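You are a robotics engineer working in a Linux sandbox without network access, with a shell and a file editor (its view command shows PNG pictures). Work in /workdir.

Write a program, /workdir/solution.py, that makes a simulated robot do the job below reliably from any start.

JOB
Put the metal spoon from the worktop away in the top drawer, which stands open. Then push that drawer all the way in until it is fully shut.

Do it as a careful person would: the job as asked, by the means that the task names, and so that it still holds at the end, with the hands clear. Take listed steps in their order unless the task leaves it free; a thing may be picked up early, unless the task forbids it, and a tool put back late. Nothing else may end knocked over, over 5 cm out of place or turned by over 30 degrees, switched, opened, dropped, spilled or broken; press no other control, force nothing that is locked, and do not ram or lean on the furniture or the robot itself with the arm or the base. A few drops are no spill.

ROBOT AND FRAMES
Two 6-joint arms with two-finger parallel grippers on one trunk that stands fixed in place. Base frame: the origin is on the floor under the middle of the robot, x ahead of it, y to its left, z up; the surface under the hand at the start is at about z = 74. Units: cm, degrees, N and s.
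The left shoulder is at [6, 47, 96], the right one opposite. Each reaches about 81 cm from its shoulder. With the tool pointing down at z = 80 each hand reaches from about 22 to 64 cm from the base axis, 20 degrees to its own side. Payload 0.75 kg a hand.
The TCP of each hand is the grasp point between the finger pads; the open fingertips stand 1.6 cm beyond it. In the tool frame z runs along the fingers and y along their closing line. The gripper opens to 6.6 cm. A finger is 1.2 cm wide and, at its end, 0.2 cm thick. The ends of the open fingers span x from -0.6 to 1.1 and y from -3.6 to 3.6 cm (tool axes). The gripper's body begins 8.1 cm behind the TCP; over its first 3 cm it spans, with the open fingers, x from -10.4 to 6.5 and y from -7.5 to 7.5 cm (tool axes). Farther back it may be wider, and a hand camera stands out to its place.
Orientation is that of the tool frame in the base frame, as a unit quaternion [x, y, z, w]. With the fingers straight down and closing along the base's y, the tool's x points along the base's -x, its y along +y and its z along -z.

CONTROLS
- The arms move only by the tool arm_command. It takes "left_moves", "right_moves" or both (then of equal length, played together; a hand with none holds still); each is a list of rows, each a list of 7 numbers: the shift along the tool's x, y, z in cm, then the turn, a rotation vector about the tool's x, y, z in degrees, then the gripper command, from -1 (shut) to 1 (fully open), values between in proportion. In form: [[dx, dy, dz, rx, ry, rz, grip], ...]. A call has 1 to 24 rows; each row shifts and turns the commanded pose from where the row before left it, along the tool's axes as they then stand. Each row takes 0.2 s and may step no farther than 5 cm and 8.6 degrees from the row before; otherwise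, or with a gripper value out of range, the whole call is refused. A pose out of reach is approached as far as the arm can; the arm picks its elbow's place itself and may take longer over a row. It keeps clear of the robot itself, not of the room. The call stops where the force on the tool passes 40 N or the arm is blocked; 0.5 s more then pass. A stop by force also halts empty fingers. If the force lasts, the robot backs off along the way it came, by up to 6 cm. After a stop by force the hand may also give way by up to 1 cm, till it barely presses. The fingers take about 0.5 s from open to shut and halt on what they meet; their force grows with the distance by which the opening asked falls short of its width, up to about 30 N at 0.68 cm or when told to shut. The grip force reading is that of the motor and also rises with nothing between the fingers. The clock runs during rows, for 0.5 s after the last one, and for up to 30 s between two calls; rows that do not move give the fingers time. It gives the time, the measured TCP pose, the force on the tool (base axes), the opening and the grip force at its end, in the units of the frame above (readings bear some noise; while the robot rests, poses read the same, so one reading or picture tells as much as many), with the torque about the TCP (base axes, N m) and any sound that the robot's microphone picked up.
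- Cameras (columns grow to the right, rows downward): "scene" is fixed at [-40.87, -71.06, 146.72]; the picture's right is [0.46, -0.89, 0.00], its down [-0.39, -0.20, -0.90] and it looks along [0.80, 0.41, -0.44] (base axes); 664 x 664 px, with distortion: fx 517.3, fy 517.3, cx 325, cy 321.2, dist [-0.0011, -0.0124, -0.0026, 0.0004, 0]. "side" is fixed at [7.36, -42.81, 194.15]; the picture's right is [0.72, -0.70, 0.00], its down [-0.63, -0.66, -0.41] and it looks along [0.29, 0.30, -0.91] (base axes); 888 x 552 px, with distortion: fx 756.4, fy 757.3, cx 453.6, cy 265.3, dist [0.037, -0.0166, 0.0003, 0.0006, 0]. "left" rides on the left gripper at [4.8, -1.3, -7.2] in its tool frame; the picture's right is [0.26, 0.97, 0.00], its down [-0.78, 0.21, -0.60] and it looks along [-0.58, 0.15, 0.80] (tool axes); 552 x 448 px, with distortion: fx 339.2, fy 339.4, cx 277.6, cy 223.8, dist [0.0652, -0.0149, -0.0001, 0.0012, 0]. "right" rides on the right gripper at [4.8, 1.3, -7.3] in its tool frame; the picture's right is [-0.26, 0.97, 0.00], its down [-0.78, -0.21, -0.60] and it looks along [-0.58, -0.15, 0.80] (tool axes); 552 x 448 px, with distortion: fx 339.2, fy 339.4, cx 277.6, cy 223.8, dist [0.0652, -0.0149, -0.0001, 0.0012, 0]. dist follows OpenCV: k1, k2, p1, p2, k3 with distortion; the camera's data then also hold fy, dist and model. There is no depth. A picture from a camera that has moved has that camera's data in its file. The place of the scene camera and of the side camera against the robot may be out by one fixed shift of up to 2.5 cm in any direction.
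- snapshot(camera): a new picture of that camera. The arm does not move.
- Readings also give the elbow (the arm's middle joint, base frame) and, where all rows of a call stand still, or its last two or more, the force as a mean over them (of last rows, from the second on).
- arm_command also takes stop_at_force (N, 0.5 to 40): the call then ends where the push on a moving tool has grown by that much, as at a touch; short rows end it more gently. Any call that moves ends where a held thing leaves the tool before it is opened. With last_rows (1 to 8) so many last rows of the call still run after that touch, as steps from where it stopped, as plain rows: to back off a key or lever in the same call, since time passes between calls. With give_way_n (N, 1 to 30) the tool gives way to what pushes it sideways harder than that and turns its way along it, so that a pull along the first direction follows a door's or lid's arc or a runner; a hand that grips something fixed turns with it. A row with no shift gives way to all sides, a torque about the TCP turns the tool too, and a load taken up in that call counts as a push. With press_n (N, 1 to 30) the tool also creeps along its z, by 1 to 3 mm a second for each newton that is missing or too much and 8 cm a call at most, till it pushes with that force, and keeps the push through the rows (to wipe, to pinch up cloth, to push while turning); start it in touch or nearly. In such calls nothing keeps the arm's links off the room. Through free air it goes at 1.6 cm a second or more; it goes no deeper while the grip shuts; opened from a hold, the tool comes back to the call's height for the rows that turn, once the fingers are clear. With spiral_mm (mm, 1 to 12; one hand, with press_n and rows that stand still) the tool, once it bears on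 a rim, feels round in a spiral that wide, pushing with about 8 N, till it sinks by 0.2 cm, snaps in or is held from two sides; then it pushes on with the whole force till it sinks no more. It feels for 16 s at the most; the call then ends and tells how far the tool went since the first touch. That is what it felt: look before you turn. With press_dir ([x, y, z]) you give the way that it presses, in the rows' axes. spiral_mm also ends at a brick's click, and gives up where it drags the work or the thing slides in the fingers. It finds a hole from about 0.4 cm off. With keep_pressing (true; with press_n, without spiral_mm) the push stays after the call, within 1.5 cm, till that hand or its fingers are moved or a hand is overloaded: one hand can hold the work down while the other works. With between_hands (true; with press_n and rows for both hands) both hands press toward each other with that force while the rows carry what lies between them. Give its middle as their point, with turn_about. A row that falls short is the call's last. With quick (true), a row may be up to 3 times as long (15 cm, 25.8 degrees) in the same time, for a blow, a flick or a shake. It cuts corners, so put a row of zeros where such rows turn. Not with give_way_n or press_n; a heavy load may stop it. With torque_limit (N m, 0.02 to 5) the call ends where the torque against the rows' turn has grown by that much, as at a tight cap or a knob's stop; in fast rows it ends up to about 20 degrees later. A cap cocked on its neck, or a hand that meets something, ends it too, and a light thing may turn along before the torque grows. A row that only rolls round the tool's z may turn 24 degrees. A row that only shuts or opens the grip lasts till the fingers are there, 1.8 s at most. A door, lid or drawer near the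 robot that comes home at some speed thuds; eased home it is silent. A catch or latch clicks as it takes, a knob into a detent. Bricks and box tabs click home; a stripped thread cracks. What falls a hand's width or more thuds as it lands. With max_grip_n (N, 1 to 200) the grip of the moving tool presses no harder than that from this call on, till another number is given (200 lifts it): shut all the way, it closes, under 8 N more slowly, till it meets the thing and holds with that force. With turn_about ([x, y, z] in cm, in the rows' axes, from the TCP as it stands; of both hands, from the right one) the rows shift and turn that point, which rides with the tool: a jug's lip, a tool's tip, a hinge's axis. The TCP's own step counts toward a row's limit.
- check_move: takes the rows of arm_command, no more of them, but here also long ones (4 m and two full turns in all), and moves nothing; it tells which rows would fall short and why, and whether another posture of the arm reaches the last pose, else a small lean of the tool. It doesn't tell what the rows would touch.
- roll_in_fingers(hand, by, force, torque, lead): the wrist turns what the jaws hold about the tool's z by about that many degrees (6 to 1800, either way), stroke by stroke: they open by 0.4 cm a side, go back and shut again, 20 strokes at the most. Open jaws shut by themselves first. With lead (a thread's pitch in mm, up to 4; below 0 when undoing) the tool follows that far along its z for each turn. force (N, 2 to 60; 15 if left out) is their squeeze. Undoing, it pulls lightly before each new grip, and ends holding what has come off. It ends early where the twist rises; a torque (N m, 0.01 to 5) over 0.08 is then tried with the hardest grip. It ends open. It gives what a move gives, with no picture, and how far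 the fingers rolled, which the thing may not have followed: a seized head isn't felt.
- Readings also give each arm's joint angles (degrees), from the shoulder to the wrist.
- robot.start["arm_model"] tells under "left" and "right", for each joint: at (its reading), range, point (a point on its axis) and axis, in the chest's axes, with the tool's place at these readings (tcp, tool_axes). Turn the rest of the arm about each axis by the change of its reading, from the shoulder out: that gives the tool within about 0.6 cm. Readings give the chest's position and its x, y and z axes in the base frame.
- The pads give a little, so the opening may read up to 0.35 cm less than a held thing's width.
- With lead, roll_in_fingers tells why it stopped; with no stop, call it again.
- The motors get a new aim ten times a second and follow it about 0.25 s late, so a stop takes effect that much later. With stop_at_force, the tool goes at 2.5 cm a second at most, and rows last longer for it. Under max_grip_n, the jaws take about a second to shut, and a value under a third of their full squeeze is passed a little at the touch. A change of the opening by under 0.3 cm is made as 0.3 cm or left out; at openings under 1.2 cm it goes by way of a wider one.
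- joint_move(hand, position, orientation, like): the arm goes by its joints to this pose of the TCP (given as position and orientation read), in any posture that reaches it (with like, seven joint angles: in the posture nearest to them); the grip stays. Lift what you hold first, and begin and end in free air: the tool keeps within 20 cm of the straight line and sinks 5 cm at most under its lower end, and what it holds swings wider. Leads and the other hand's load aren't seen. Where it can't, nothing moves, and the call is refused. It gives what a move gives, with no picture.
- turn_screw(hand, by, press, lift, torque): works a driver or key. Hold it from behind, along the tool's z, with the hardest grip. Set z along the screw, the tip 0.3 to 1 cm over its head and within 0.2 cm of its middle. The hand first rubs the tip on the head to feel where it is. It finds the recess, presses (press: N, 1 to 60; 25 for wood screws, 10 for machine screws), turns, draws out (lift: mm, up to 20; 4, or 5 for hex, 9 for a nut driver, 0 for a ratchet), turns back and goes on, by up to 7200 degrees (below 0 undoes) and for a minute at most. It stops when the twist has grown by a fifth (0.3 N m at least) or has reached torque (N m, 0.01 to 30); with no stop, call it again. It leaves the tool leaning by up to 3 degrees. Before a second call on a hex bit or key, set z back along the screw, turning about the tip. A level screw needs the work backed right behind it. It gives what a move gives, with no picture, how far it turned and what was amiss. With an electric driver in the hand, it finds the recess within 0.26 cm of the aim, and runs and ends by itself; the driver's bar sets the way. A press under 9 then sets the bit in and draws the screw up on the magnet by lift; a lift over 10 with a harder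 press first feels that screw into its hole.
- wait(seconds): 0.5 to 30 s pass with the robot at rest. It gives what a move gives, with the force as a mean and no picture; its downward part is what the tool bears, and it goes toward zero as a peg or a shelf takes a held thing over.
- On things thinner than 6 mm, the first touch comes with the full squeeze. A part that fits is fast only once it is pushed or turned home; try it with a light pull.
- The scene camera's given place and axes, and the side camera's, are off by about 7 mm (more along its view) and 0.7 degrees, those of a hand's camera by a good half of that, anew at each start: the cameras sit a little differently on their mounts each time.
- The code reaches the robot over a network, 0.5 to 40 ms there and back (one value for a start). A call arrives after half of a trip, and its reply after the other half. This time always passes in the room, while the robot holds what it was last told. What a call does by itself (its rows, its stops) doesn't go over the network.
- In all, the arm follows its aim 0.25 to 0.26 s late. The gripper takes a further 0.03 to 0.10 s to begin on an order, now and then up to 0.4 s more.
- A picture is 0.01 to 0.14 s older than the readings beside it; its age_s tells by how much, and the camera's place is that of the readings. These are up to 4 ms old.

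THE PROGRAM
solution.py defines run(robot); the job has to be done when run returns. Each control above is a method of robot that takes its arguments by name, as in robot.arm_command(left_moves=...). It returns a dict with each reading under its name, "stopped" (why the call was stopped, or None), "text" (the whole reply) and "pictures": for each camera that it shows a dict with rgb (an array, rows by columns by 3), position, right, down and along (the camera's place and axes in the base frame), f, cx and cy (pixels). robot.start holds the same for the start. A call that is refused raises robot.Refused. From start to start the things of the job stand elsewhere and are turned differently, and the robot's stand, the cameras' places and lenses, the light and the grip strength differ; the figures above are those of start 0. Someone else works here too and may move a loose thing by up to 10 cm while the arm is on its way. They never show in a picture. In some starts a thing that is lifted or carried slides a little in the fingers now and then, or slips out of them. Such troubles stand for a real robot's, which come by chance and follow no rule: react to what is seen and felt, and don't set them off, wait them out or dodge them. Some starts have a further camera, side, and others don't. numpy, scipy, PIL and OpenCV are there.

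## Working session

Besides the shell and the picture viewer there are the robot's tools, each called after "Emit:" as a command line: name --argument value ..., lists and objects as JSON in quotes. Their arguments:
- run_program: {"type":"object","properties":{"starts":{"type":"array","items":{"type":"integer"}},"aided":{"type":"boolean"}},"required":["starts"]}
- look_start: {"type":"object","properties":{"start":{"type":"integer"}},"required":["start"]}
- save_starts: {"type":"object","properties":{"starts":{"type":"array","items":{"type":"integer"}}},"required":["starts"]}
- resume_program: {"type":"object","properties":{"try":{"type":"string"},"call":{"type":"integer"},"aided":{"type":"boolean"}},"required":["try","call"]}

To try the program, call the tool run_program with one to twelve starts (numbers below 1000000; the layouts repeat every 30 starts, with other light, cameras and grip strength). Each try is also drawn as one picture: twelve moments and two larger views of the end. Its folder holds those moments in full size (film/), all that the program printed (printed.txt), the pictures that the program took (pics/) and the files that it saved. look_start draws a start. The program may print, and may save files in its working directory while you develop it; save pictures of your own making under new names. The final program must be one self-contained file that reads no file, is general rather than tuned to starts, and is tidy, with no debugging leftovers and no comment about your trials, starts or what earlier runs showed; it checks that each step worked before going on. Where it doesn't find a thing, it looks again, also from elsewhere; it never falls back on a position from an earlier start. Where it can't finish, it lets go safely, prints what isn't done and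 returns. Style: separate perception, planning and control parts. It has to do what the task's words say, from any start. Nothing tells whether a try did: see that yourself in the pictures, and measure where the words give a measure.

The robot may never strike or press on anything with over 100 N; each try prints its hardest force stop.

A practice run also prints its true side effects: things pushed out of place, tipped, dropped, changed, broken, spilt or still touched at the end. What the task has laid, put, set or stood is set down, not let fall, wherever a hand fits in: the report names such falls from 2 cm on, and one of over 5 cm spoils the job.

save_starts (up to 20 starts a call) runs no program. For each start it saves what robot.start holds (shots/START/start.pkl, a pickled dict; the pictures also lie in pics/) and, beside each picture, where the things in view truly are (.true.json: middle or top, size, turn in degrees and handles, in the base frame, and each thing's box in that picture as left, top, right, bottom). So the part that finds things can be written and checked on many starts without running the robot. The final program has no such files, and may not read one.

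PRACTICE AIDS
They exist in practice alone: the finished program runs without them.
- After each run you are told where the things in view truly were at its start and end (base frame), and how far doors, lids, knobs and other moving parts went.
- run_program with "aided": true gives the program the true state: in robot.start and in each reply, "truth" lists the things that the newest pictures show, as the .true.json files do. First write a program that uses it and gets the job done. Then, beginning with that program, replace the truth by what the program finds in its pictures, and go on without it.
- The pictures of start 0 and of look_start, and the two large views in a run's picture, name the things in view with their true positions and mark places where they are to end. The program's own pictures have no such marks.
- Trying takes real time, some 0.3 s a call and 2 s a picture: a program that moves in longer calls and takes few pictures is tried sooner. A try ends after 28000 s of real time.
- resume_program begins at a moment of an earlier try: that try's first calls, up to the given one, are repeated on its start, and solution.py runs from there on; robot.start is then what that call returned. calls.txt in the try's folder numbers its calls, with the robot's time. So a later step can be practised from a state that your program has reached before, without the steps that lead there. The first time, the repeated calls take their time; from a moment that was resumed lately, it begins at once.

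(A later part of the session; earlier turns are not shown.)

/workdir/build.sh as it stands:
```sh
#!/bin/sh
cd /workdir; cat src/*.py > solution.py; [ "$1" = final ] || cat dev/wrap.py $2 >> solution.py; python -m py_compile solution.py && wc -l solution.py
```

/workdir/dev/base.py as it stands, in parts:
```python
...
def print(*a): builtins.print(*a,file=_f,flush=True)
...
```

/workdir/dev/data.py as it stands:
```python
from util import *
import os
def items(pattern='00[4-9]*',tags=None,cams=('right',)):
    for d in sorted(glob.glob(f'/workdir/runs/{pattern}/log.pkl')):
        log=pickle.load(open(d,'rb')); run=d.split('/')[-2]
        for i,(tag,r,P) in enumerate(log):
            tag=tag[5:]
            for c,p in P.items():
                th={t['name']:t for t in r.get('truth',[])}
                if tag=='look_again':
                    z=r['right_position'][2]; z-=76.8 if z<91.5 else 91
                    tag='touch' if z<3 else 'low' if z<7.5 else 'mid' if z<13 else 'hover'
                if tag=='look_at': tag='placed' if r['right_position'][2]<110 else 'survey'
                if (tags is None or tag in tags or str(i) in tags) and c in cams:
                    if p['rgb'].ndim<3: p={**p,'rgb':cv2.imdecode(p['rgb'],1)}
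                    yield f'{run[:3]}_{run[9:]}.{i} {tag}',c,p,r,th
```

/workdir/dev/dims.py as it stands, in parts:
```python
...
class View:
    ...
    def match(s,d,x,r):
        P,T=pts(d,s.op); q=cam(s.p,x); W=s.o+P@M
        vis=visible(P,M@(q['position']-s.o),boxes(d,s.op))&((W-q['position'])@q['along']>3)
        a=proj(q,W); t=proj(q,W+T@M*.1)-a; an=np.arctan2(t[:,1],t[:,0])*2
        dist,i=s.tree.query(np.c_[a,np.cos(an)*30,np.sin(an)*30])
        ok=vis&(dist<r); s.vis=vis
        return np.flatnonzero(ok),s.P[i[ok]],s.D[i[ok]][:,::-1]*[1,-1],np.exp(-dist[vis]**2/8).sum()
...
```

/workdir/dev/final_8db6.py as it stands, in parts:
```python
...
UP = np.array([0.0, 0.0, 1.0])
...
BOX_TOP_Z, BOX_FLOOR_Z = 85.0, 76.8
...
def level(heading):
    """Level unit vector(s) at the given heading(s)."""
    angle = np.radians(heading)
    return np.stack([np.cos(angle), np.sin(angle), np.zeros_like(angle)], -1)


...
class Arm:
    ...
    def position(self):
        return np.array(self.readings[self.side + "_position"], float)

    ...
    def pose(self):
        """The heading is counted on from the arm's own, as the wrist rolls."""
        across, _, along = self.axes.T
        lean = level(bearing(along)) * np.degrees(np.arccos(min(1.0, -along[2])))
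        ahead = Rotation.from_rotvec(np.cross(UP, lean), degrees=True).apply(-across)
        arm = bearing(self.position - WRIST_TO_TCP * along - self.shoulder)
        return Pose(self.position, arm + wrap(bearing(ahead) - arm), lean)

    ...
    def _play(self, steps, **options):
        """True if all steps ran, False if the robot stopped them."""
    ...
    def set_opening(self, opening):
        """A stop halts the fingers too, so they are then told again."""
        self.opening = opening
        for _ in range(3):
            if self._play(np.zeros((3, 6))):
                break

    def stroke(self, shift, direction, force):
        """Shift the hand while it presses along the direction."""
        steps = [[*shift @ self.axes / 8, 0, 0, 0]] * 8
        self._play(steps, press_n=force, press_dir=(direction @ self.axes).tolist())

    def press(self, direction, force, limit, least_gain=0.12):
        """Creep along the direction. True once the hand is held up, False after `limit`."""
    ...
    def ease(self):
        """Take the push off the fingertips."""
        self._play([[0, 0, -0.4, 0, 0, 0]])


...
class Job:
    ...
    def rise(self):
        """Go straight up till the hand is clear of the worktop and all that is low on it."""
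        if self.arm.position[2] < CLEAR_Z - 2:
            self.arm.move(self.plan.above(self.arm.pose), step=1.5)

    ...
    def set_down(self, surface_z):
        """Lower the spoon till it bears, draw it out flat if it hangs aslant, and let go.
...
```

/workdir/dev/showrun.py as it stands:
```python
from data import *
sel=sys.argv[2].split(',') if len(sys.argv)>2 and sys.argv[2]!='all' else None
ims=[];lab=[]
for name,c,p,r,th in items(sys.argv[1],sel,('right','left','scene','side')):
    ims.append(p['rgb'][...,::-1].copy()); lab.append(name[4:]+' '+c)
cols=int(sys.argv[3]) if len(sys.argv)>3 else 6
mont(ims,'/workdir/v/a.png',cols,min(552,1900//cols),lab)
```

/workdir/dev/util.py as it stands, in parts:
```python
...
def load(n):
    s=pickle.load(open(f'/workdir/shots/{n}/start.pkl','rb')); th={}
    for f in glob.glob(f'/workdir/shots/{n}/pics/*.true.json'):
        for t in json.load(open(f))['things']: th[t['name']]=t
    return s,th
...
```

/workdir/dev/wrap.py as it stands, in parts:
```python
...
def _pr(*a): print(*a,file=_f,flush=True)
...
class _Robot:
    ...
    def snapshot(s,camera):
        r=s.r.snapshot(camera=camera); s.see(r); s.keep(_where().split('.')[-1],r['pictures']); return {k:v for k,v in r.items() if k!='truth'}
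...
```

```bash
cd /workdir && cat > dev/x_setdown.py <<'E'


# ---- dev: from a resumed moment, only set the spoon down
def run(robot):
    old=_pk.load(open('/workdir/shots/18/start.pkl','rb'))
    robot.start={**old,**robot.start}
    r=_Robot(robot); job=Job(r); job.arm.opening=0; job.has_spoon=True
    _pr(_T.get('spoon'))
    r.snapshot('right')
    _pr('laid',job.set_down(BOX_FLOOR_Z)); r.snapshot('right')
    job.rise(); r.snapshot('right')
    _pk.dump(_log,open('log.pkl','wb'))
E
./build.sh "" dev/x_setdown.py
```

```text
1028 solution.py
```

Emit:
resume_program --try "030_start9018" --call 27 --aided true

```text
start 9018: the program ran to its end; ended at 74 s after 18 calls; force stops 0; side effects: none; picture: runs/033_start9018/film.png
truly, at the start (base frame, cm): spoon middle [54.2, -43.9, 91.9], turned -102.0 degrees; top sink unit drawer inside top [61.9, -11.8, 76.8], turned -135.0 degrees; top sink unit drawer middle [57.2, -7.1, 78.7], slid to 32.0 (shut 0.0, open 47.5); tub of dish soap paste middle [73.5, -45.2, 92.7], turned -135.0 degrees
truly, at the end (base frame, cm): spoon middle [44.3, -12.7, 77.7], turned 45.0 degrees; top sink unit drawer inside top [61.9, -11.8, 76.8], turned -135.0 degrees; top sink unit drawer middle [57.2, -7.1, 78.7], slid to 32.0 (shut 0.0, open 47.5); oven glove middle [82.2, -21.2, 92.4], turned -130.0 degrees
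truly, parts that move: top sink unit drawer slides from 0 (shut) to 475 (open) mm: 320 at the start, 320 to 320 on the way, 320 at the end; second sink unit drawer slides from 0 (shut) to 475 (open) mm: 0 at the start, 0 to 0 on the way, 0 at the end
```

```bash
cd /workdir && cut -c1-330 runs/033_start9018/trace.txt; cd dev; python showrun.py 033_start9018 all 2
```

```text
{'name': 'spoon', 'centre': [46.2, -10.0, 87.3], 'size': [18.9, 3.9, 1.8], 'yaw': 27.0, 'tilt': 82, 'foot_top_z': [77.8, 96.9], 'handles': [[45.8, -10.2, 89.9]]}
set_down.press               t=46.1 p=[47.26, -8.96, 86.5] h=45 ln=1 F=[14. 13. 14.] w=0.52 q7=-2 dr=32.0 sp=[46.2, -10.0, 86.0],27.0,81 tub=None 
set_down.press               t=48.2 p=[47.27, -8.95, 86.5] h=45 ln=1 F=[ 7.  7. 12.] w=0.52 q7=-2 dr=32.0 sp=[46.2, -10.0, 86.0],28.0,81 tub=None 
set_down                     t=50.3 p=[46.16, -9.98, 86.3] h=45 ln=2 F=[18. 18. 11.] w=0.52 q7=-2 dr=32.0 sp=[45.0, -11.0, 85.8],34.0,75 tub=None 
set_down.press               t=52.5 p=[46.1, -10.07, 86.32] h=45 ln=2 F=[17. 15. 12.] w=0.52 q7=-2 dr=32.0 sp=[45.0, -11.1, 85.8],34.0,75 tub=None 
set_down                     t=54.6 p=[44.82, -11.28, 86.29] h=45 ln=2 F=[17. 17. 14.] w=0.52 q7=-2 dr=32.0 sp=[43.7, -12.3, 85.7],35.0,74 tub=[73.5, -45.2, 92.7] 
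set_down.press               t=56.7 p=[44.78, -11.33, 86.29] h=45 ln=2 F=[12. 13. 10.] w=0.52 q7=-2 dr=32.0 sp=[43.7, -12.4, 85.7],35.0,74 tub=[73.5, -45.2, 92.7] 
set_down                     t=58.8 p=[43.4, -12.62, 86.27] h=45 ln=3 F=[15. 15. 12.] w=0.52 q7=-3 dr=32.0 sp=[42.3, -13.7, 85.7],35.0,74 tub=[73.5, -45.2, 92.7] 
set_down.press               t=60.9 p=[43.31, -12.71, 86.25] h=45 ln=2 F=[10. 11. 10.] w=0.52 q7=-3 dr=32.0 sp=[42.2, -13.7, 85.7],36.0,74 tub=[73.5, -45.2, 92.7] 
set_down                     t=63.0 p=[46.57, -9.71, 86.39] h=45 ln=2 F=[-18. -15.  12.] w=0.52 q7=-2 dr=32.0 sp=[45.5, -10.7, 86.0],30.0,80 tub=[73.5, -45.2, 92.7] 
set_down.press               t=65.2 p=[46.65, -9.65, 86.39] h=45 ln=2 F=[-15. -14.   9.] w=0.52 q7=-2 dr=32.0 sp=[45.6, -10.7, 86.0],30.0,80 tub=[73.5, -45.2, 92.7] 
set_down                     t=67.3 p=[48.73, -7.68, 86.41] h=45 ln=2 F=[-21. -19.  12.] w=0.52 q7=-2 dr=32.0 sp=[47.6, -8.7, 86.0],29.0,81 tub=[73.5, -45.2, 92.7] 
set_down.press               t=69.4 p=[48.79, -7.64, 86.42] h=45 ln=2 F=[-19. -17.  11.] w=0.52 q7=-2 dr=32.0 sp=[47.7, -8.6, 86.0],29.0,81 tub=[73.5, -45.2, 92.7] 
set_down.ease                t=70.1 p=[48.82, -7.61, 86.43] h=45 ln=2 F=[-20. -20.   7.] w=0.52 q7=-2 dr=32.0 sp=[47.7, -8.6, 86.0],28.0,81 tub=[73.5, -45.2, 92.7] 
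set_down.set_opening         t=71.4 p=[48.65, -7.7, 85.33] h=45 ln=0 F=[-4. -4.  3.] w=3.02 q7=-2 dr=32.0 sp=[44.3, -12.7, 77.7],45.0,17 tub=[73.5, -45.2, 92.7] 
laid False
rise.move                    t=74.2 p=[48.47, -7.84, 97.64] h=45 ln=12 F=[-0. -1. -8.] w=3.02 q7=-2 dr=32.0 sp=[44.3, -12.7, 77.7],45.0,17 tub=[73.5, -45.2, 92.7] 
```

View /workdir/v/a.png

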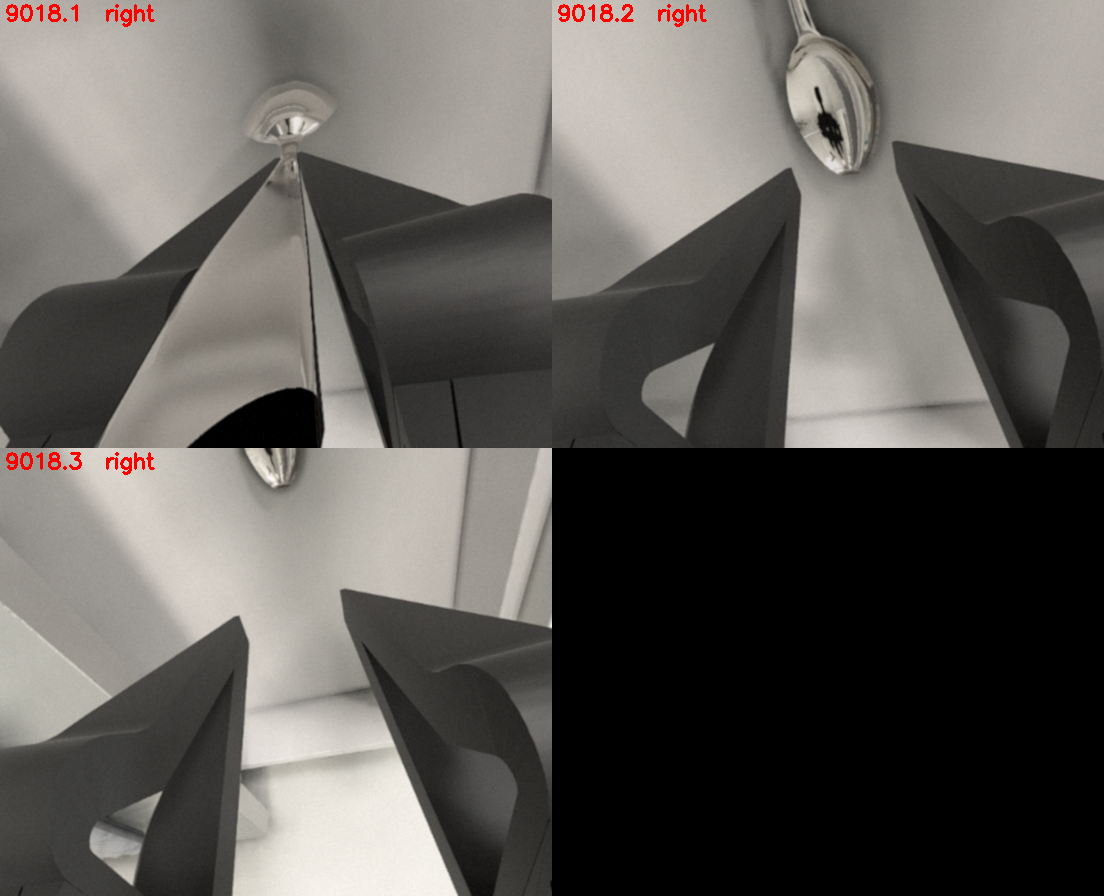

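```bash
cd /workdir && cat > dev/x_setdown.py <<'E'


# ---- dev: from a resumed moment, only set the spoon down
def run(robot):
    old=_pk.load(open('/workdir/shots/18/start.pkl','rb'))
    robot.start={**old,**robot.start}
    r=_Robot(robot); job=Job(r); arm=job.arm; arm.opening=0; job.has_spoon=True
    _pr(_T.get('spoon'))
    arm.press(-UP,5,25,least_gain=0.9)
    arm._play(np.zeros((3,6)),max_grip_n=6)
    _pr('force',arm.readings['right_finger_force'])
    for k in range(4):
        arm.stroke(-2*level(arm.pose.heading),-UP,8); r.snapshot('right')
        _pr(_T.get('spoon'),arm.readings['right_finger_force'])
        arm.press(-UP,5,25,least_gain=0.9)
        if arm.position[2]<79.4: break
    arm.ease(); arm.set_opening(3)
    job.rise(); r.snapshot('right')
    _pk.dump(_log,open('log.pkl','wb'))
E
./build.sh "" dev/x_setdown.py
```

```text
1035 solution.py
```

Emit:
resume_program --try "030_start9018" --call 27 --aided true

```text
start 9018: the program ran to its end; ended at 63 s after 13 calls; force stops 0; side effects: none; picture: runs/034_start9018/film.png
truly, at the start (base frame, cm): spoon middle [54.2, -43.9, 91.9], turned -102.0 degrees; top sink unit drawer inside top [61.9, -11.8, 76.8], turned -135.0 degrees; top sink unit drawer middle [57.2, -7.1, 78.7], slid to 32.0 (shut 0.0, open 47.5); tub of dish soap paste middle [73.5, -45.2, 92.7], turned -135.0 degrees
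truly, at the end (base frame, cm): spoon middle [43.3, -12.5, 77.6], turned 43.0 degrees; top sink unit drawer inside top [61.6, -11.5, 76.8], turned -135.0 degrees; top sink unit drawer middle [56.9, -6.8, 78.7], slid to 32.4 (shut 0.0, open 47.5); oven glove middle [82.2, -21.2, 92.4], turned -130.0 degrees; tub of dish soap paste middle [73.5, -45.2, 92.7], turned -135.0 degrees
truly, parts that move: top sink unit drawer slides from 0 (shut) to 475 (open) mm: 320 at the start, 320 to 324 on the way, 324 at the end; second sink unit drawer slides from 0 (shut) to 475 (open) mm: 0 at the start, 0 to 0 on the way, 0 at the end
```

```bash
cd /workdir && cut -c1-230 runs/034_start9018/trace.txt
```

```text
{'name': 'spoon', 'centre': [46.5, -9.7, 87.3], 'size': [18.9, 3.9, 1.8], 'yaw': 31.0, 'tilt': 79, 'foot_top_z': [77.8, 96.8], 'handles': [[46.1, -10.0, 89.9]]}
press                        t=46.0 p=[47.32, -8.91, 86.44] h=45 ln=1 F=[12. 12. 15.] w=0.52 q7=-2 dr=32.0 sp=[46.6, -9.6, 86.0],31.0,79 tub=None 
press                        t=48.2 p=[47.32, -8.91, 86.44] h=45 ln=1 F=[10.  9. 14.] w=0.52 q7=-2 dr=32.0 sp=[46.6, -9.6, 86.0],31.0,79 tub=None 
                             t=49.3 p=[47.32, -8.91, 86.43] h=45 ln=1 F=[-2. -3.  8.] w=0.57 q7=-2 dr=32.0 sp=[46.6, -9.6, 86.0],32.0,79 tub=None 
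force 7.3
                             t=51.4 p=[45.44, -10.68, 82.14] h=45 ln=2 F=[20. 18. -4.] w=0.39 q7=-3 dr=32.0 sp=[44.4, -11.8, 81.9],42.0,33 tub=None 
{'name': 'spoon', 'centre': [44.4, -11.8, 81.9], 'size': [18.9, 3.9, 1.8], 'yaw': 42.0, 'tilt': 33, 'foot_top_z': [75.9, 87.8], 'handles': [[42.7, -13.3, 83.3]]} 7.2
press                        t=53.6 p=[45.82, -10.29, 81.64] h=45 ln=1 F=[6. 6. 5.] w=0.39 q7=-3 dr=32.0 sp=[44.7, -11.4, 81.2],42.0,28 tub=None 
                             t=55.7 p=[44.51, -11.53, 78.57] h=45 ln=1 F=[17. 17.  3.] w=0.36 q7=-3 dr=32.0 sp=[43.5, -12.6, 77.6],43.0,7 tub=None 
{'name': 'spoon', 'centre': [43.5, -12.6, 77.6], 'size': [18.9, 3.9, 1.8], 'yaw': 43.0, 'tilt': 7, 'foot_top_z': [76.5, 78.8], 'handles': [[41.6, -14.4, 77.6]]} 5.2
press                        t=57.8 p=[44.52, -11.53, 78.56] h=45 ln=1 F=[ 8.  8. 10.] w=0.36 q7=-3 dr=32.0 sp=[43.5, -12.6, 77.6],43.0,7 tub=None 
ease                         t=58.5 p=[44.51, -11.53, 78.57] h=45 ln=1 F=[15. 15.  4.] w=0.36 q7=-3 dr=32.0 sp=[43.5, -12.6, 77.6],43.0,7 tub=None 
set_opening                  t=59.9 p=[44.89, -12.06, 78.63] h=45 ln=1 F=[16. 11.  5.] w=2.91 q7=-3 dr=32.4 sp=[43.3, -12.5, 77.6],43.0,4 tub=None 
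rise.move                    t=63.4 p=[44.57, -11.73, 98.8] h=45 ln=2 F=[-8. -7. -9.] w=2.94 q7=-3 dr=32.4 sp=[43.3, -12.5, 77.6],43.0,4 tub=[73.5, -45.2, 92.7] 
```

```bash
cd /workdir && cat > dev/x_peek.py <<'E'


# ---- dev: only report the state at a resumed moment
def run(robot):
    old=_pk.load(open('/workdir/shots/18/start.pkl','rb'))
    robot.start={**old,**robot.start}
    r=_Robot(robot); r.snapshot('right'); r.snapshot('scene')
    print(robot.start['right_position'],robot.start['right_gripper_width'],_T.get('spoon'),_T.get('tub of dish soap paste'),_T.get('oven glove'))
E
./build.sh "" dev/x_peek.py
```

```text
1024 solution.py
```

Emit:
resume_program --try "030_start9018" --call 24 --aided true

```text
start 9018: the program ran to its end; ended at 34 s after 2 calls; force stops 0; side effects: spoon tipped; spoon is still touched; picture: runs/035_start9018/film.png
truly, at the start (base frame, cm): spoon middle [54.2, -43.9, 91.9], turned -102.0 degrees; top sink unit drawer inside top [61.9, -11.8, 76.8], turned -135.0 degrees; top sink unit drawer middle [57.2, -7.1, 78.7], slid to 32.0 (shut 0.0, open 47.5); tub of dish soap paste middle [73.5, -45.2, 92.7], turned -135.0 degrees
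truly, at the end (base frame, cm): spoon middle [54.5, -44.5, 100.0], turned -110.0 degrees; top sink unit drawer inside top [61.9, -11.8, 76.8], turned -135.0 degrees; top sink unit drawer middle [57.2, -7.1, 78.7], slid to 32.0 (shut 0.0, open 47.5); tub of dish soap paste middle [73.5, -45.2, 92.7], turned -135.0 degrees; oven glove middle [82.2, -21.2, 92.4], turned -130.0 degrees; dish brush middle [92.6, -50.2, 93.0], turned -131.0 degrees; plug middle [66.5, -85.1, 92.6], turned -135.0 degrees
truly, parts that move: top sink unit drawer slides from 0 (shut) to 475 (open) mm: 320 at the start, 320 to 320 on the way, 320 at the end; second sink unit drawer slides from 0 (shut) to 475 (open) mm: 0 at the start, 0 to 0 on the way, 0 at the end
[54.43, -45.29, 99.68] 0.44 {'name': 'spoon', 'centre': [54.5, -44.5, 100.0], 'size': [18.9, 3.9, 1.8], 'yaw': -110.0, 'tilt': 73, 'foot_top_z': [90.6, 109.5], 'handles': [[54.7, -43.7, 102.5]]} {'name': 'tub of dish soap paste', 'centre': [73.5, -45.2, 92.7], 'size': [11.4, 11.4, 3.4], 'yaw': -135.0, 'tilt': 0, 'foot_top_z': [91.0, 94.4]} {'name': 'oven glove', 'centre': [82.2, -21.2, 92.4], 'size': [29.2, 18.0, 2.8], 'yaw': -130.0, 'tilt': 0, 'foot_top_z': [91.0, 93.8]}
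```

Emit:
resume_program --try "030_start9018" --call 25 --aided true

```text
start 9018: the program ran to its end; ended at 39 s after 2 calls; force stops 0; side effects: spoon tipped; spoon is still touched; picture: runs/036_start9018/film.png
truly, at the start (base frame, cm): spoon middle [54.2, -43.9, 91.9], turned -102.0 degrees; top sink unit drawer inside top [61.9, -11.8, 76.8], turned -135.0 degrees; top sink unit drawer middle [57.2, -7.1, 78.7], slid to 32.0 (shut 0.0, open 47.5); tub of dish soap paste middle [73.5, -45.2, 92.7], turned -135.0 degrees
truly, at the end (base frame, cm): spoon middle [58.4, -24.2, 100.4], turned 24.0 degrees; top sink unit drawer inside top [61.9, -11.8, 76.8], turned -135.0 degrees; top sink unit drawer middle [57.2, -7.1, 78.7], slid to 32.0 (shut 0.0, open 47.5); oven glove middle [82.2, -21.2, 92.4], turned -130.0 degrees; tub of dish soap paste middle [73.5, -45.2, 92.7], turned -135.0 degrees; second sink unit drawer middle [79.9, -29.7, 64.2], slid to 0.0 (shut 0.0, open 47.5); dish brush middle [92.6, -50.2, 93.0], turned -131.0 degrees
truly, parts that move: top sink unit drawer slides from 0 (shut) to 475 (open) mm: 320 at the start, 320 to 320 on the way, 320 at the end; second sink unit drawer slides from 0 (shut) to 475 (open) mm: 0 at the start, 0 to 0 on the way, 0 at the end
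[58.98, -23.69, 100.35] 0.44 {'name': 'spoon', 'centre': [58.4, -24.2, 100.4], 'size': [18.9, 3.9, 1.8], 'yaw': 24.0, 'tilt': 64, 'foot_top_z': [91.4, 109.4], 'handles': [[57.2, -24.8, 102.7]]} {'name': 'tub of dish soap paste', 'centre': [73.5, -45.2, 92.7], 'size': [11.4, 11.4, 3.4], 'yaw': -135.0, 'tilt': 0, 'foot_top_z': [91.0, 94.4]} {'name': 'oven glove', 'centre': [82.2, -21.2, 92.4], 'size': [29.2, 18.0, 2.8], 'yaw': -130.0, 'tilt': 0, 'foot_top_z': [91.0, 93.8]}
```

```bash
cd /workdir && cat > dev/pivots.py <<'E'
import glob,re,sys,numpy as np
rows=[]
for f in sorted(glob.glob('/workdir/runs/*/trace.txt')):
    if len(sys.argv)>1 and f.split('/')[3][:3]<sys.argv[1]: continue
    L=open(f).read().split('\n'); seen=None
    def parse(l):
        m=re.search(r'p=(\[.*?\]) h=(\S+) ln=(\S+) .*w=(\S+) .*sp=(\[.*?\]),(\S+?),(\d+)',l)
        return m and (np.array(eval(m[1])),float(m[2]),float(m[3]),float(m[4]),np.array(eval(m[5])),float(m[6]),int(m[7]))
    for i,l in enumerate(L):
        m=re.search(r'find_spoon \[(.*?)\] (\S+)',l)
        if m: seen=(np.array(m[1].split(),float),float(m[2]))
        if re.match(r'pick_up\.(carry\.)?move',l) and 'pick_up.set_opening' in L[i-1]:
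            a,b=parse(L[i-1]),parse(l)
            if not a or not b: continue
            d=np.array([np.cos(np.radians(seen[1])),np.sin(np.radians(seen[1])),0])
            later=[parse(x) for x in L[i+1:i+4] if 'lay_in' in x and parse(x)]
            rows.append(((a[0]-seen[0])@d,(a[0]-a[4])@d,a[2],a[3],a[6],b[3],b[6],later[-1][6] if later else -1,f.split('/')[3]))
for r in sorted(rows): print('x_seen %5.2f x_true %5.2f lean %2.0f | shut w=%.2f tilt %3d | lifted w=%.2f tilt %3d | later %3d  %s'%r)
E
python dev/pivots.py | cut -c1-120 | head -150
```

```text
x_seen -0.93 x_true -0.41 lean  0 | shut w=0.57 tilt  12 | lifted w=0.55 tilt  10 | later   9  009_start82
x_seen -0.64 x_true -0.72 lean  0 | shut w=0.68 tilt   2 | lifted w=0.65 tilt   4 | later   2  009_start80
x_seen -0.63 x_true -1.19 lean  0 | shut w=0.71 tilt   6 | lifted w=0.71 tilt   4 | later  11  010_start97
x_seen -0.59 x_true  0.00 lean  0 | shut w=0.54 tilt  16 | lifted w=0.54 tilt  18 | later  14  009_start77
x_seen -0.57 x_true -1.32 lean  0 | shut w=0.74 tilt   0 | lifted w=0.74 tilt   3 | later   6  009_start85
x_seen -0.48 x_true -0.00 lean  1 | shut w=0.48 tilt   7 | lifted w=0.48 tilt   6 | later   5  009_start88
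x_seen -0.44 x_true  2.40 lean 18 | shut w=0.34 tilt  15 | lifted w=0.34 tilt  14 | later  -1  026_start2
x_seen -0.38 x_true  0.11 lean  2 | shut w=0.48 tilt  17 | lifted w=0.48 tilt  20 | later  -1  010_start90
x_seen -0.38 x_true -1.03 lean  2 | shut w=0.72 tilt   2 | lifted w=0.72 tilt   5 | later   0  010_start98
x_seen -0.31 x_true  0.36 lean 15 | shut w=0.39 tilt  13 | lifted w=0.42 tilt  14 | later  -1  026_start17
x_seen -0.24 x_true -0.07 lean  0 | shut w=0.50 tilt   9 | lifted w=0.50 tilt  11 | later   9  009_start79
x_seen -0.23 x_true  0.49 lean  0 | shut w=0.48 tilt   2 | lifted w=0.46 tilt   2 | later   4  009_start74
x_seen -0.21 x_true  0.46 lean  0 | shut w=0.43 tilt  14 | lifted w=0.43 tilt  15 | later  14  009_start89
x_seen -0.19 x_true  0.23 lean  0 | shut w=0.44 tilt  14 | lifted w=0.63 tilt  51 | later  50  010_start99
x_seen -0.12 x_true  1.41 lean  2 | shut w=0.32 tilt  12 | lifted w=0.32 tilt  13 | later  21  010_start91
x_seen -0.11 x_true  0.95 lean  2 | shut w=0.36 tilt  14 | lifted w=0.36 tilt  13 | later  69  009_start76
x_seen -0.05 x_true  0.91 lean  2 | shut w=0.40 tilt  16 | lifted w=0.40 tilt  20 | later  14  010_start99
x_seen -0.04 x_true  0.43 lean  1 | shut w=0.42 tilt  11 | lifted w=0.11 tilt  94 | later  97  010_start95
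x_seen -0.04 x_true -0.26 lean  5 | shut w=0.60 tilt  11 | lifted w=0.60 tilt  13 | later   7  027_start6056
x_seen -0.02 x_true  0.22 lean 18 | shut w=0.62 tilt  16 | lifted w=0.62 tilt  18 | later  22  014_start3009
x_seen -0.02 x_true  0.44 lean  2 | shut w=0.46 tilt   6 | lifted w=0.46 tilt   3 | later   4  009_start86
x_seen -0.01 x_true  0.03 lean  1 | shut w=0.56 tilt  16 | lifted w=0.56 tilt  15 | later  14  010_start97
x_seen -0.00 x_true  0.73 lean  1 | shut w=0.40 tilt  21 | lifted w=0.40 tilt  23 | later  22  010_start93
x_seen  0.03 x_true  0.40 lean  0 | shut w=0.44 tilt   0 | lifted w=0.44 tilt   2 | later   2  010_start92
x_seen  0.05 x_true  0.43 lean  2 | shut w=0.45 tilt   5 | lifted w=0.50 tilt  54 | later 156  010_start96
x_seen  0.05 x_true  0.27 lean  1 | shut w=0.42 tilt  23 | lifted w=0.42 tilt  25 | later  14  010_start95
x_seen  0.05 x_true  0.44 lean  2 | shut w=0.44 tilt   4 | lifted w=0.52 tilt  41 | later  14  010_start92
x_seen  0.12 x_true  0.88 lean  2 | shut w=0.38 tilt  20 | lifted w=0.38 tilt  23 | later  -1  026_start2
x_seen  0.13 x_true  1.69 lean 10 | shut w=0.35 tilt  13 | lifted w=0.35 tilt  15 | later  -1  015_start3061
x_seen  0.14 x_true  1.42 lean  4 | shut w=0.33 tilt   2 | lifted w=0.33 tilt   3 | later   2  009_start75
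x_seen  0.16 x_true  0.77 lean  2 | shut w=0.42 tilt   0 | lifted w=0.42 tilt   4 | later   0  010_start93
x_seen  0.18 x_true  1.23 lean 17 | shut w=0.12 tilt  95 | lifted w=0.12 tilt  96 | later  -1  014_start3031
x_seen  0.20 x_true -0.15 lean  5 | shut w=0.49 tilt  13 | lifted w=0.49 tilt  13 | later  16  010_start98
x_seen  0.21 x_true  0.44 lean  2 | shut w=0.42 tilt   8 | lifted w=0.42 tilt  11 | later  13  012_start1218
x_seen  0.29 x_true  0.83 lean  7 | shut w=0.38 tilt  17 | lifted w=0.38 tilt  19 | later  -1  026_start5
x_seen  0.32 x_true  0.94 lean  0 | shut w=0.38 tilt   1 | lifted w=0.38 tilt   3 | later  -1  026_start5
x_seen  0.33 x_true  1.42 lean 18 | shut w=3.15 tilt   3 | lifted w=0.15 tilt  71 | later  -1  014_start3054
x_seen  0.36 x_true  0.88 lean  2 | shut w=0.44 tilt   0 | lifted w=0.44 tilt   4 | later   8  009_start73
x_seen  0.36 x_true  0.55 lean  0 | shut w=0.42 tilt  14 | lifted w=0.42 tilt  12 | later  14  022_start8110
x_seen  0.36 x_true  0.65 lean  0 | shut w=0.39 tilt   6 | lifted w=0.39 tilt   7 | later   8  015_start3080
x_seen  0.36 x_true  1.32 lean 12 | shut w=0.40 tilt   5 | lifted w=0.40 tilt   7 | later  -1  027_start6046
x_seen  0.39 x_true  0.97 lean  0 | shut w=0.36 tilt  19 | lifted w=0.36 tilt  21 | later  -1  027_start6049
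x_seen  0.39 x_true  1.55 lean 13 | shut w=0.48 tilt   4 | lifted w=0.48 tilt   2 | later  -1  014_start3050
x_seen  0.40 x_true  0.93 lean  0 | shut w=0.35 tilt  17 | lifted w=0.35 tilt  17 | later  -1  025_start3
x_seen  0.40 x_true  0.71 lean 10 | shut w=0.11 tilt  72 | lifted w=0.11 tilt  69 | later  89  015_start3078
x_seen  0.40 x_true  1.28 lean  6 | shut w=0.42 tilt  13 | lifted w=0.42 tilt  15 | later  -1  027_start6053
x_seen  0.42 x_true  0.60 lean 16 | shut w=0.61 tilt  14 | lifted w=0.58 tilt  18 | later  -1  015_start3084
x_seen  0.43 x_true  1.92 lean  1 | shut w=0.30 tilt  12 | lifted w=0.30 tilt  14 | later   8  015_start3071
x_seen  0.44 x_true  0.31 lean  8 | shut w=0.60 tilt   2 | lifted w=0.60 tilt   5 | later  -1  027_start6056
x_seen  0.45 x_true  0.72 lean  2 | shut w=0.41 tilt   9 | lifted w=0.41 tilt  13 | later  -1  027_start6038
x_seen  0.46 x_true  1.26 lean  0 | shut w=0.35 tilt  14 | lifted w=0.35 tilt  13 | later  -1  026_start12
x_seen  0.47 x_true  0.55 lean  1 | shut w=0.42 tilt   6 | lifted w=0.42 tilt   6 | later  10  026_start12
x_seen  0.49 x_true  0.46 lean  1 | shut w=0.46 tilt   3 | lifted w=0.61 tilt  64 | later  61  015_start3039
x_seen  0.49 x_true  0.55 lean 12 | shut w=0.59 tilt   5 | lifted w=0.59 tilt   3 | later  -1  027_start6039
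x_seen  0.52 x_true  0.84 lean 15 | shut w=0.55 tilt  13 | lifted w=0.55 tilt  16 | later  -1  025_start20
x_seen  0.52 x_true  0.32 lean  0 | shut w=0.44 tilt  16 | lifted w=0.44 tilt  18 | later  -1  015_start3088
x_seen  0.52 x_true  1.33 lean 13 | shut w=0.37 tilt   9 | lifted w=0.36 tilt  11 | later  11  027_start6053
x_seen  0.54 x_true  1.09 lean  1 | shut w=0.35 tilt  18 | lifted w=0.35 tilt  21 | later  -1  015_start3047
x_seen  0.55 x_true  0.24 lean  2 | shut w=0.50 tilt   0 | lifted w=0.50 tilt   3 | later   6  012_start2428
x_seen  0.55 x_true  0.35 lean  0 | shut w=0.45 tilt   0 | lifted w=0.42 tilt  59 | later  -1  010_start94
x_seen  0.56 x_true  1.65 lean 11 | shut w=0.34 tilt  17 | lifted w=0.34 tilt  13 | later  -1  025_start4
x_seen  0.59 x_true  1.54 lean 10 | shut w=0.32 tilt  14 | lifted w=0.32 tilt  12 | later  -1  014_start3048
x_seen  0.59 x_true  1.27 lean 10 | shut w=0.34 tilt   7 | lifted w=0.34 tilt   8 | later  10  026_start17
x_seen  0.60 x_true  1.56 lean  1 | shut w=0.30 tilt   1 | lifted w=0.37 tilt  76 | later  71  011_start96
x_seen  0.60 x_true  1.11 lean  2 | shut w=0.34 tilt  11 | lifted w=0.39 tilt  49 | later  52  032_start9018
x_seen  0.60 x_true  1.88 lean 13 | shut w=0.35 tilt   8 | lifted w=0.35 tilt  11 | later   9  015_start3076
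x_seen  0.61 x_true  0.55 lean 20 | shut w=0.42 tilt  17 | lifted w=0.00 tilt  64 | later  -1  015_start3075
x_seen  0.62 x_true  1.86 lean 11 | shut w=0.31 tilt  11 | lifted w=0.31 tilt  10 | later  -1  026_start16
x_seen  0.62 x_true  1.08 lean  2 | shut w=0.38 tilt   3 | lifted w=0.38 tilt   1 | later   5  011_start101
x_seen  0.63 x_true  0.87 lean 13 | shut w=0.55 tilt  14 | lifted w=0.55 tilt  15 | later  -1  027_start6043
x_seen  0.63 x_true  0.83 lean  2 | shut w=0.40 tilt  10 | lifted w=0.40 tilt  14 | later  -1  015_start3088
x_seen  0.64 x_true  0.79 lean 17 | shut w=0.58 tilt 175 | lifted w=0.58 tilt 174 | later  -1  015_start3077
x_seen  0.64 x_true  0.66 lean  0 | shut w=0.40 tilt   3 | lifted w=0.40 tilt   4 | later  -1  015_start3039
x_seen  0.65 x_true  1.24 lean  1 | shut w=0.34 tilt   6 | lifted w=0.34 tilt   8 | later   8  011_start96
x_seen  0.65 x_true  0.17 lean  0 | shut w=0.42 tilt  13 | lifted w=0.42 tilt  11 | later  14  014_start3058
x_seen  0.65 x_true  1.03 lean 10 | shut w=0.55 tilt  17 | lifted w=0.55 tilt  20 | later  -1  015_start3039
x_seen  0.65 x_true  1.36 lean 23 | shut w=0.54 tilt   7 | lifted w=0.54 tilt   9 | later  23  027_start6038
x_seen  0.65 x_true  1.19 lean  0 | shut w=0.34 tilt   1 | lifted w=0.34 tilt   2 | later  -1  026_start14
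x_seen  0.65 x_true  1.17 lean 11 | shut w=0.08 tilt  77 | lifted w=0.08 tilt  74 | later  86  015_start3088
x_seen  0.66 x_true  1.34 lean  2 | shut w=0.28 tilt  26 | lifted w=0.28 tilt  29 | later  30  012_start2405
x_seen  0.66 x_true  1.21 lean  8 | shut w=0.37 tilt   7 | lifted w=0.37 tilt   9 | later  -1  025_start16
x_seen  0.67 x_true  1.19 lean 13 | shut w=0.34 tilt  18 | lifted w=0.34 tilt  19 | later  -1  027_start6038
x_seen  0.68 x_true  1.69 lean  2 | shut w=0.29 tilt  22 | lifted w=0.29 tilt  25 | later  19  011_start90
x_seen  0.68 x_true  1.09 lean  0 | shut w=0.37 tilt   5 | lifted w=0.37 tilt   7 | later   4  015_start3047
x_seen  0.69 x_true  0.88 lean  2 | shut w=0.49 tilt  12 | lifted w=0.43 tilt   7 | later   2  012_start1207
x_seen  0.69 x_true  1.79 lean  1 | shut w=0.29 tilt   3 | lifted w=0.29 tilt   4 | later   2  012_start2416
x_seen  0.71 x_true  0.23 lean 15 | shut w=0.42 tilt  10 | lifted w=0.42 tilt  12 | later  -1  014_start3009
x_seen  0.72 x_true  0.50 lean  2 | shut w=0.45 tilt   2 | lifted w=0.45 tilt   2 | later  -1  027_start6056
x_seen  0.72 x_true  0.92 lean  1 | shut w=0.38 tilt  13 | lifted w=0.38 tilt  14 | later  -1  027_start6035
x_seen  0.72 x_true  1.10 lean  6 | shut w=0.37 tilt  17 | lifted w=0.37 tilt  16 | later  -1  015_start3047
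x_seen  0.72 x_true  1.04 lean  1 | shut w=0.36 tilt  18 | lifted w=0.36 tilt  19 | later  19  012_start2420
x_seen  0.73 x_true  0.71 lean  1 | shut w=0.41 tilt   1 | lifted w=0.41 tilt   6 | later   3  019_start6023
x_seen  0.73 x_true  1.84 lean  0 | shut w=0.28 tilt   3 | lifted w=0.28 tilt   1 | later  -1  014_start3048
x_seen  0.74 x_true  0.87 lean 20 | shut w=0.10 tilt  68 | lifted w=0.10 tilt  62 | later  -1  015_start3075
x_seen  0.74 x_true  1.72 lean  0 | shut w=0.53 tilt 177 | lifted w=0.53 tilt 178 | later 178  025_start4
x_seen  0.74 x_true  1.47 lean 11 | shut w=0.39 tilt   1 | lifted w=0.39 tilt   4 | later  -1  015_start3078
x_seen  0.74 x_true  0.77 lean  0 | shut w=0.39 tilt   4 | lifted w=0.39 tilt   6 | later  -1  014_start3045
x_seen  0.75 x_true  0.60 lean  0 | shut w=0.40 tilt  14 | lifted w=0.40 tilt  12 | later  -1  027_start6039
x_seen  0.76 x_true  1.78 lean  0 | shut w=0.27 tilt  17 | lifted w=0.27 tilt  16 | later  -1  026_start3
x_seen  0.76 x_true  0.51 lean  1 | shut w=0.59 tilt 178 | lifted w=0.58 tilt 173 | later 170  015_start3077
x_seen  0.77 x_true  1.86 lean  1 | shut w=0.27 tilt   2 | lifted w=0.36 tilt  36 | later  -1  014_start3046
x_seen  0.77 x_true  1.16 lean  1 | shut w=0.34 tilt  12 | lifted w=0.34 tilt  13 | later  -1  026_start14
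x_seen  0.77 x_true  1.41 lean  4 | shut w=0.34 tilt   3 | lifted w=0.31 tilt   2 | later  -1  026_start17
x_seen  0.77 x_true  1.91 lean  1 | shut w=0.28 tilt   7 | lifted w=0.28 tilt   6 | later  -1  015_start3061
x_seen  0.77 x_true  0.40 lean  1 | shut w=0.42 tilt   1 | lifted w=0.42 tilt   3 | later  -1  014_start3049
x_seen  0.77 x_true  1.40 lean 11 | shut w=0.32 tilt  18 | lifted w=0.32 tilt  17 | later  -1  027_start6058
x_seen  0.78 x_true -0.11 lean  1 | shut w=0.64 tilt   4 | lifted w=0.49 tilt   8 | later   7  019_start6013
x_seen  0.78 x_true  0.91 lean  0 | shut w=0.35 tilt   0 | lifted w=0.32 tilt  33 | later  31  012_start2409
x_seen  0.78 x_true  1.75 lean  1 | shut w=0.32 tilt  11 | lifted w=0.32 tilt  12 | later   8  011_start117
x_seen  0.79 x_true  0.82 lean  2 | shut w=0.38 tilt  18 | lifted w=0.38 tilt  21 | later  -1  027_start6058
x_seen  0.79 x_true  1.01 lean  2 | shut w=0.39 tilt  16 | lifted w=0.39 tilt  12 | later  11  011_start108
x_seen  0.79 x_true  1.44 lean  2 | shut w=0.31 tilt   6 | lifted w=0.31 tilt   5 | later  -1  026_start3
x_seen  0.80 x_true  1.52 lean  0 | shut w=0.28 tilt  20 | lifted w=0.28 tilt  22 | later  -1  015_start3080
x_seen  0.80 x_true  1.68 lean  2 | shut w=0.27 tilt   5 | lifted w=0.27 tilt   4 | later  -1  025_start3
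x_seen  0.80 x_true  0.11 lean 13 | shut w=0.60 tilt 179 | lifted w=0.60 tilt 177 | later 177  014_start3049
x_seen  0.80 x_true  1.30 lean  1 | shut w=0.36 tilt   5 | lifted w=0.36 tilt   5 | later  -1  026_start2
x_seen  0.80 x_true  1.29 lean  0 | shut w=0.33 tilt  13 | lifted w=0.33 tilt  15 | later  -1  027_start6049
x_seen  0.80 x_true  0.49 lean  5 | shut w=0.45 tilt   8 | lifted w=0.45 tilt   7 | later  -1  027_start6056
x_seen  0.80 x_true  1.62 lean  0 | shut w=0.29 tilt   3 | lifted w=0.29 tilt   2 | later   4  027_start6046
x_seen  0.80 x_true  1.06 lean  1 | shut w=0.55 tilt 177 | lifted w=0.55 tilt 176 | later  -1  025_start4
x_seen  0.81 x_true  1.19 lean 12 | shut w=0.37 tilt  16 | lifted w=0.37 tilt  14 | later  -1  014_start3058
x_seen  0.82 x_true  1.15 lean  2 | shut w=0.35 tilt  15 | lifted w=0.33 tilt  15 | later  -1  027_start6031
x_seen  0.82 x_true  1.67 lean 12 | shut w=0.50 tilt  13 | lifted w=0.50 tilt  15 | later  -1  025_start20
x_seen  0.82 x_true  1.19 lean  2 | shut w=0.36 tilt  11 | lifted w=0.36 tilt  10 | later  -1  015_start3078
x_seen  0.83 x_true  1.94 lean  6 | shut w=0.29 tilt  16 | lifted w=0.29 tilt  18 | later  -1  015_start3080
x_seen  0.83 x_true  1.17 lean 11 | shut w=0.55 tilt  10 | lifted w=0.55 tilt   8 | later  -1  027_start6031
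x_seen  0.83 x_true  1.42 lean 12 | shut w=0.33 tilt   9 | lifted w=0.33 tilt  11 | later  -1  015_start3076
x_seen  0.84 x_true  1.36 lean  4 | shut w=0.33 tilt   3 | lifted w=0.33 tilt   4 | later  -1  014_start3049
x_seen  0.84 x_true  0.90 lean  0 | shut w=0.37 tilt   5 | lifted w=0.35 tilt   7 | later  -1  014_start3009
x_seen  0.84 x_true  1.12 lean  0 | shut w=0.34 tilt   3 | lifted w=0.34 tilt  41 | later  64  014_start3034
x_seen  0.86 x_true  0.99 lean  2 | shut w=0.40 tilt   7 | lifted w=0.40 tilt  10 | later  -1  015_start3071
x_seen  0.86 x_true  0.97 lean 17 | shut w=0.33 tilt  18 | lifted w=0.33 tilt  19 | later  -1  014_start3031
x_seen  0.86 x_true  1.83 lean  2 | shut w=0.29 tilt   3 | lifted w=0.29 tilt   2 | later  -1  027_start6046
x_seen  0.87 x_true  1.86 lean  0 | shut w=0.28 tilt  14 | lifted w=0.28 tilt  13 | later  15  014_start3048
x_seen  0.87 x_true  2.30 lean  1 | shut w=0.30 tilt   2 | lifted w=0.30 tilt   5 | later   7  015_start3061
x_seen  0.87 x_true  0.99 lean 12 | shut w=0.34 tilt  15 | lifted w=0.34 tilt  14 | later  -1  015_start3089
x_seen  0.87 x_true  1.20 lean 12 | shut w=0.37 tilt   3 | lifted w=0.37 tilt   2 | later  -1  014_start3034
x_seen  0.88 x_true  0.82 lean 13 | shut w=0.52 tilt 171 | lifted w=0.52 tilt 171 | later 162  014_start3050
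x_seen  0.88 x_true  1.51 lean  0 | shut w=0.32 tilt  13 | lifted w=0.32 tilt  13 | later   8  026_start5
x_seen  0.88 x_true  1.21 lean  0 | shut w=0.28 tilt  17 | lifted w=0.28 tilt  19 | later  20  027_start6058
x_seen  0.88 x_true  0.62 lean 10 | shut w=0.59 tilt  13 | lifted w=0.60 tilt  15 | later   7  027_start6043
x_seen  0.89 x_true  0.71 lean 10 | shut w=0.59 tilt 178 | lifted w=0.00 tilt 177 | later  -1  015_start3077
x_seen  0.89 x_true  1.35 lean 11 | shut w=0.34 tilt   0 | lifted w=0.34 tilt   3 | later  -1  014_start3054
x_seen  0.89 x_true  1.51 lean  1 | shut w=0.30 tilt  12 | lifted w=0.30 tilt  14 | later  -1  025_start20
x_seen  0.89 x_true  0.98 lean 11 | shut w=0.37 tilt  15 | lifted w=0.37 tilt  14 | later  -1  027_start6039
x_seen  0.90 x_true  1.64 lean  1 | shut w=0.26 tilt  16 | lifted w=0.26 tilt  19 | later  18  012_start1221
x_seen  0.90 x_true  1.49 lean  0 | shut w=0.32 tilt  16 | lifted w=0.32 tilt  16 | later  18  019_start6001
x_seen  0.90 x_true  0.62 lean  0 | shut w=0.42 tilt  12 | lifted w=0.40 tilt  11 | later  11  024_start8110
x_seen  0.92 x_true  1.67 lean  0 | shut w=0.29 tilt  13 | lifted w=0.29 tilt  15 | later  -1  014_start3046
x_seen  0.92 x_true  1.56 lean  0 | shut w=0.29 tilt  15 | lifted w=0.36 tilt  22 | later  14  019_start6009
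```

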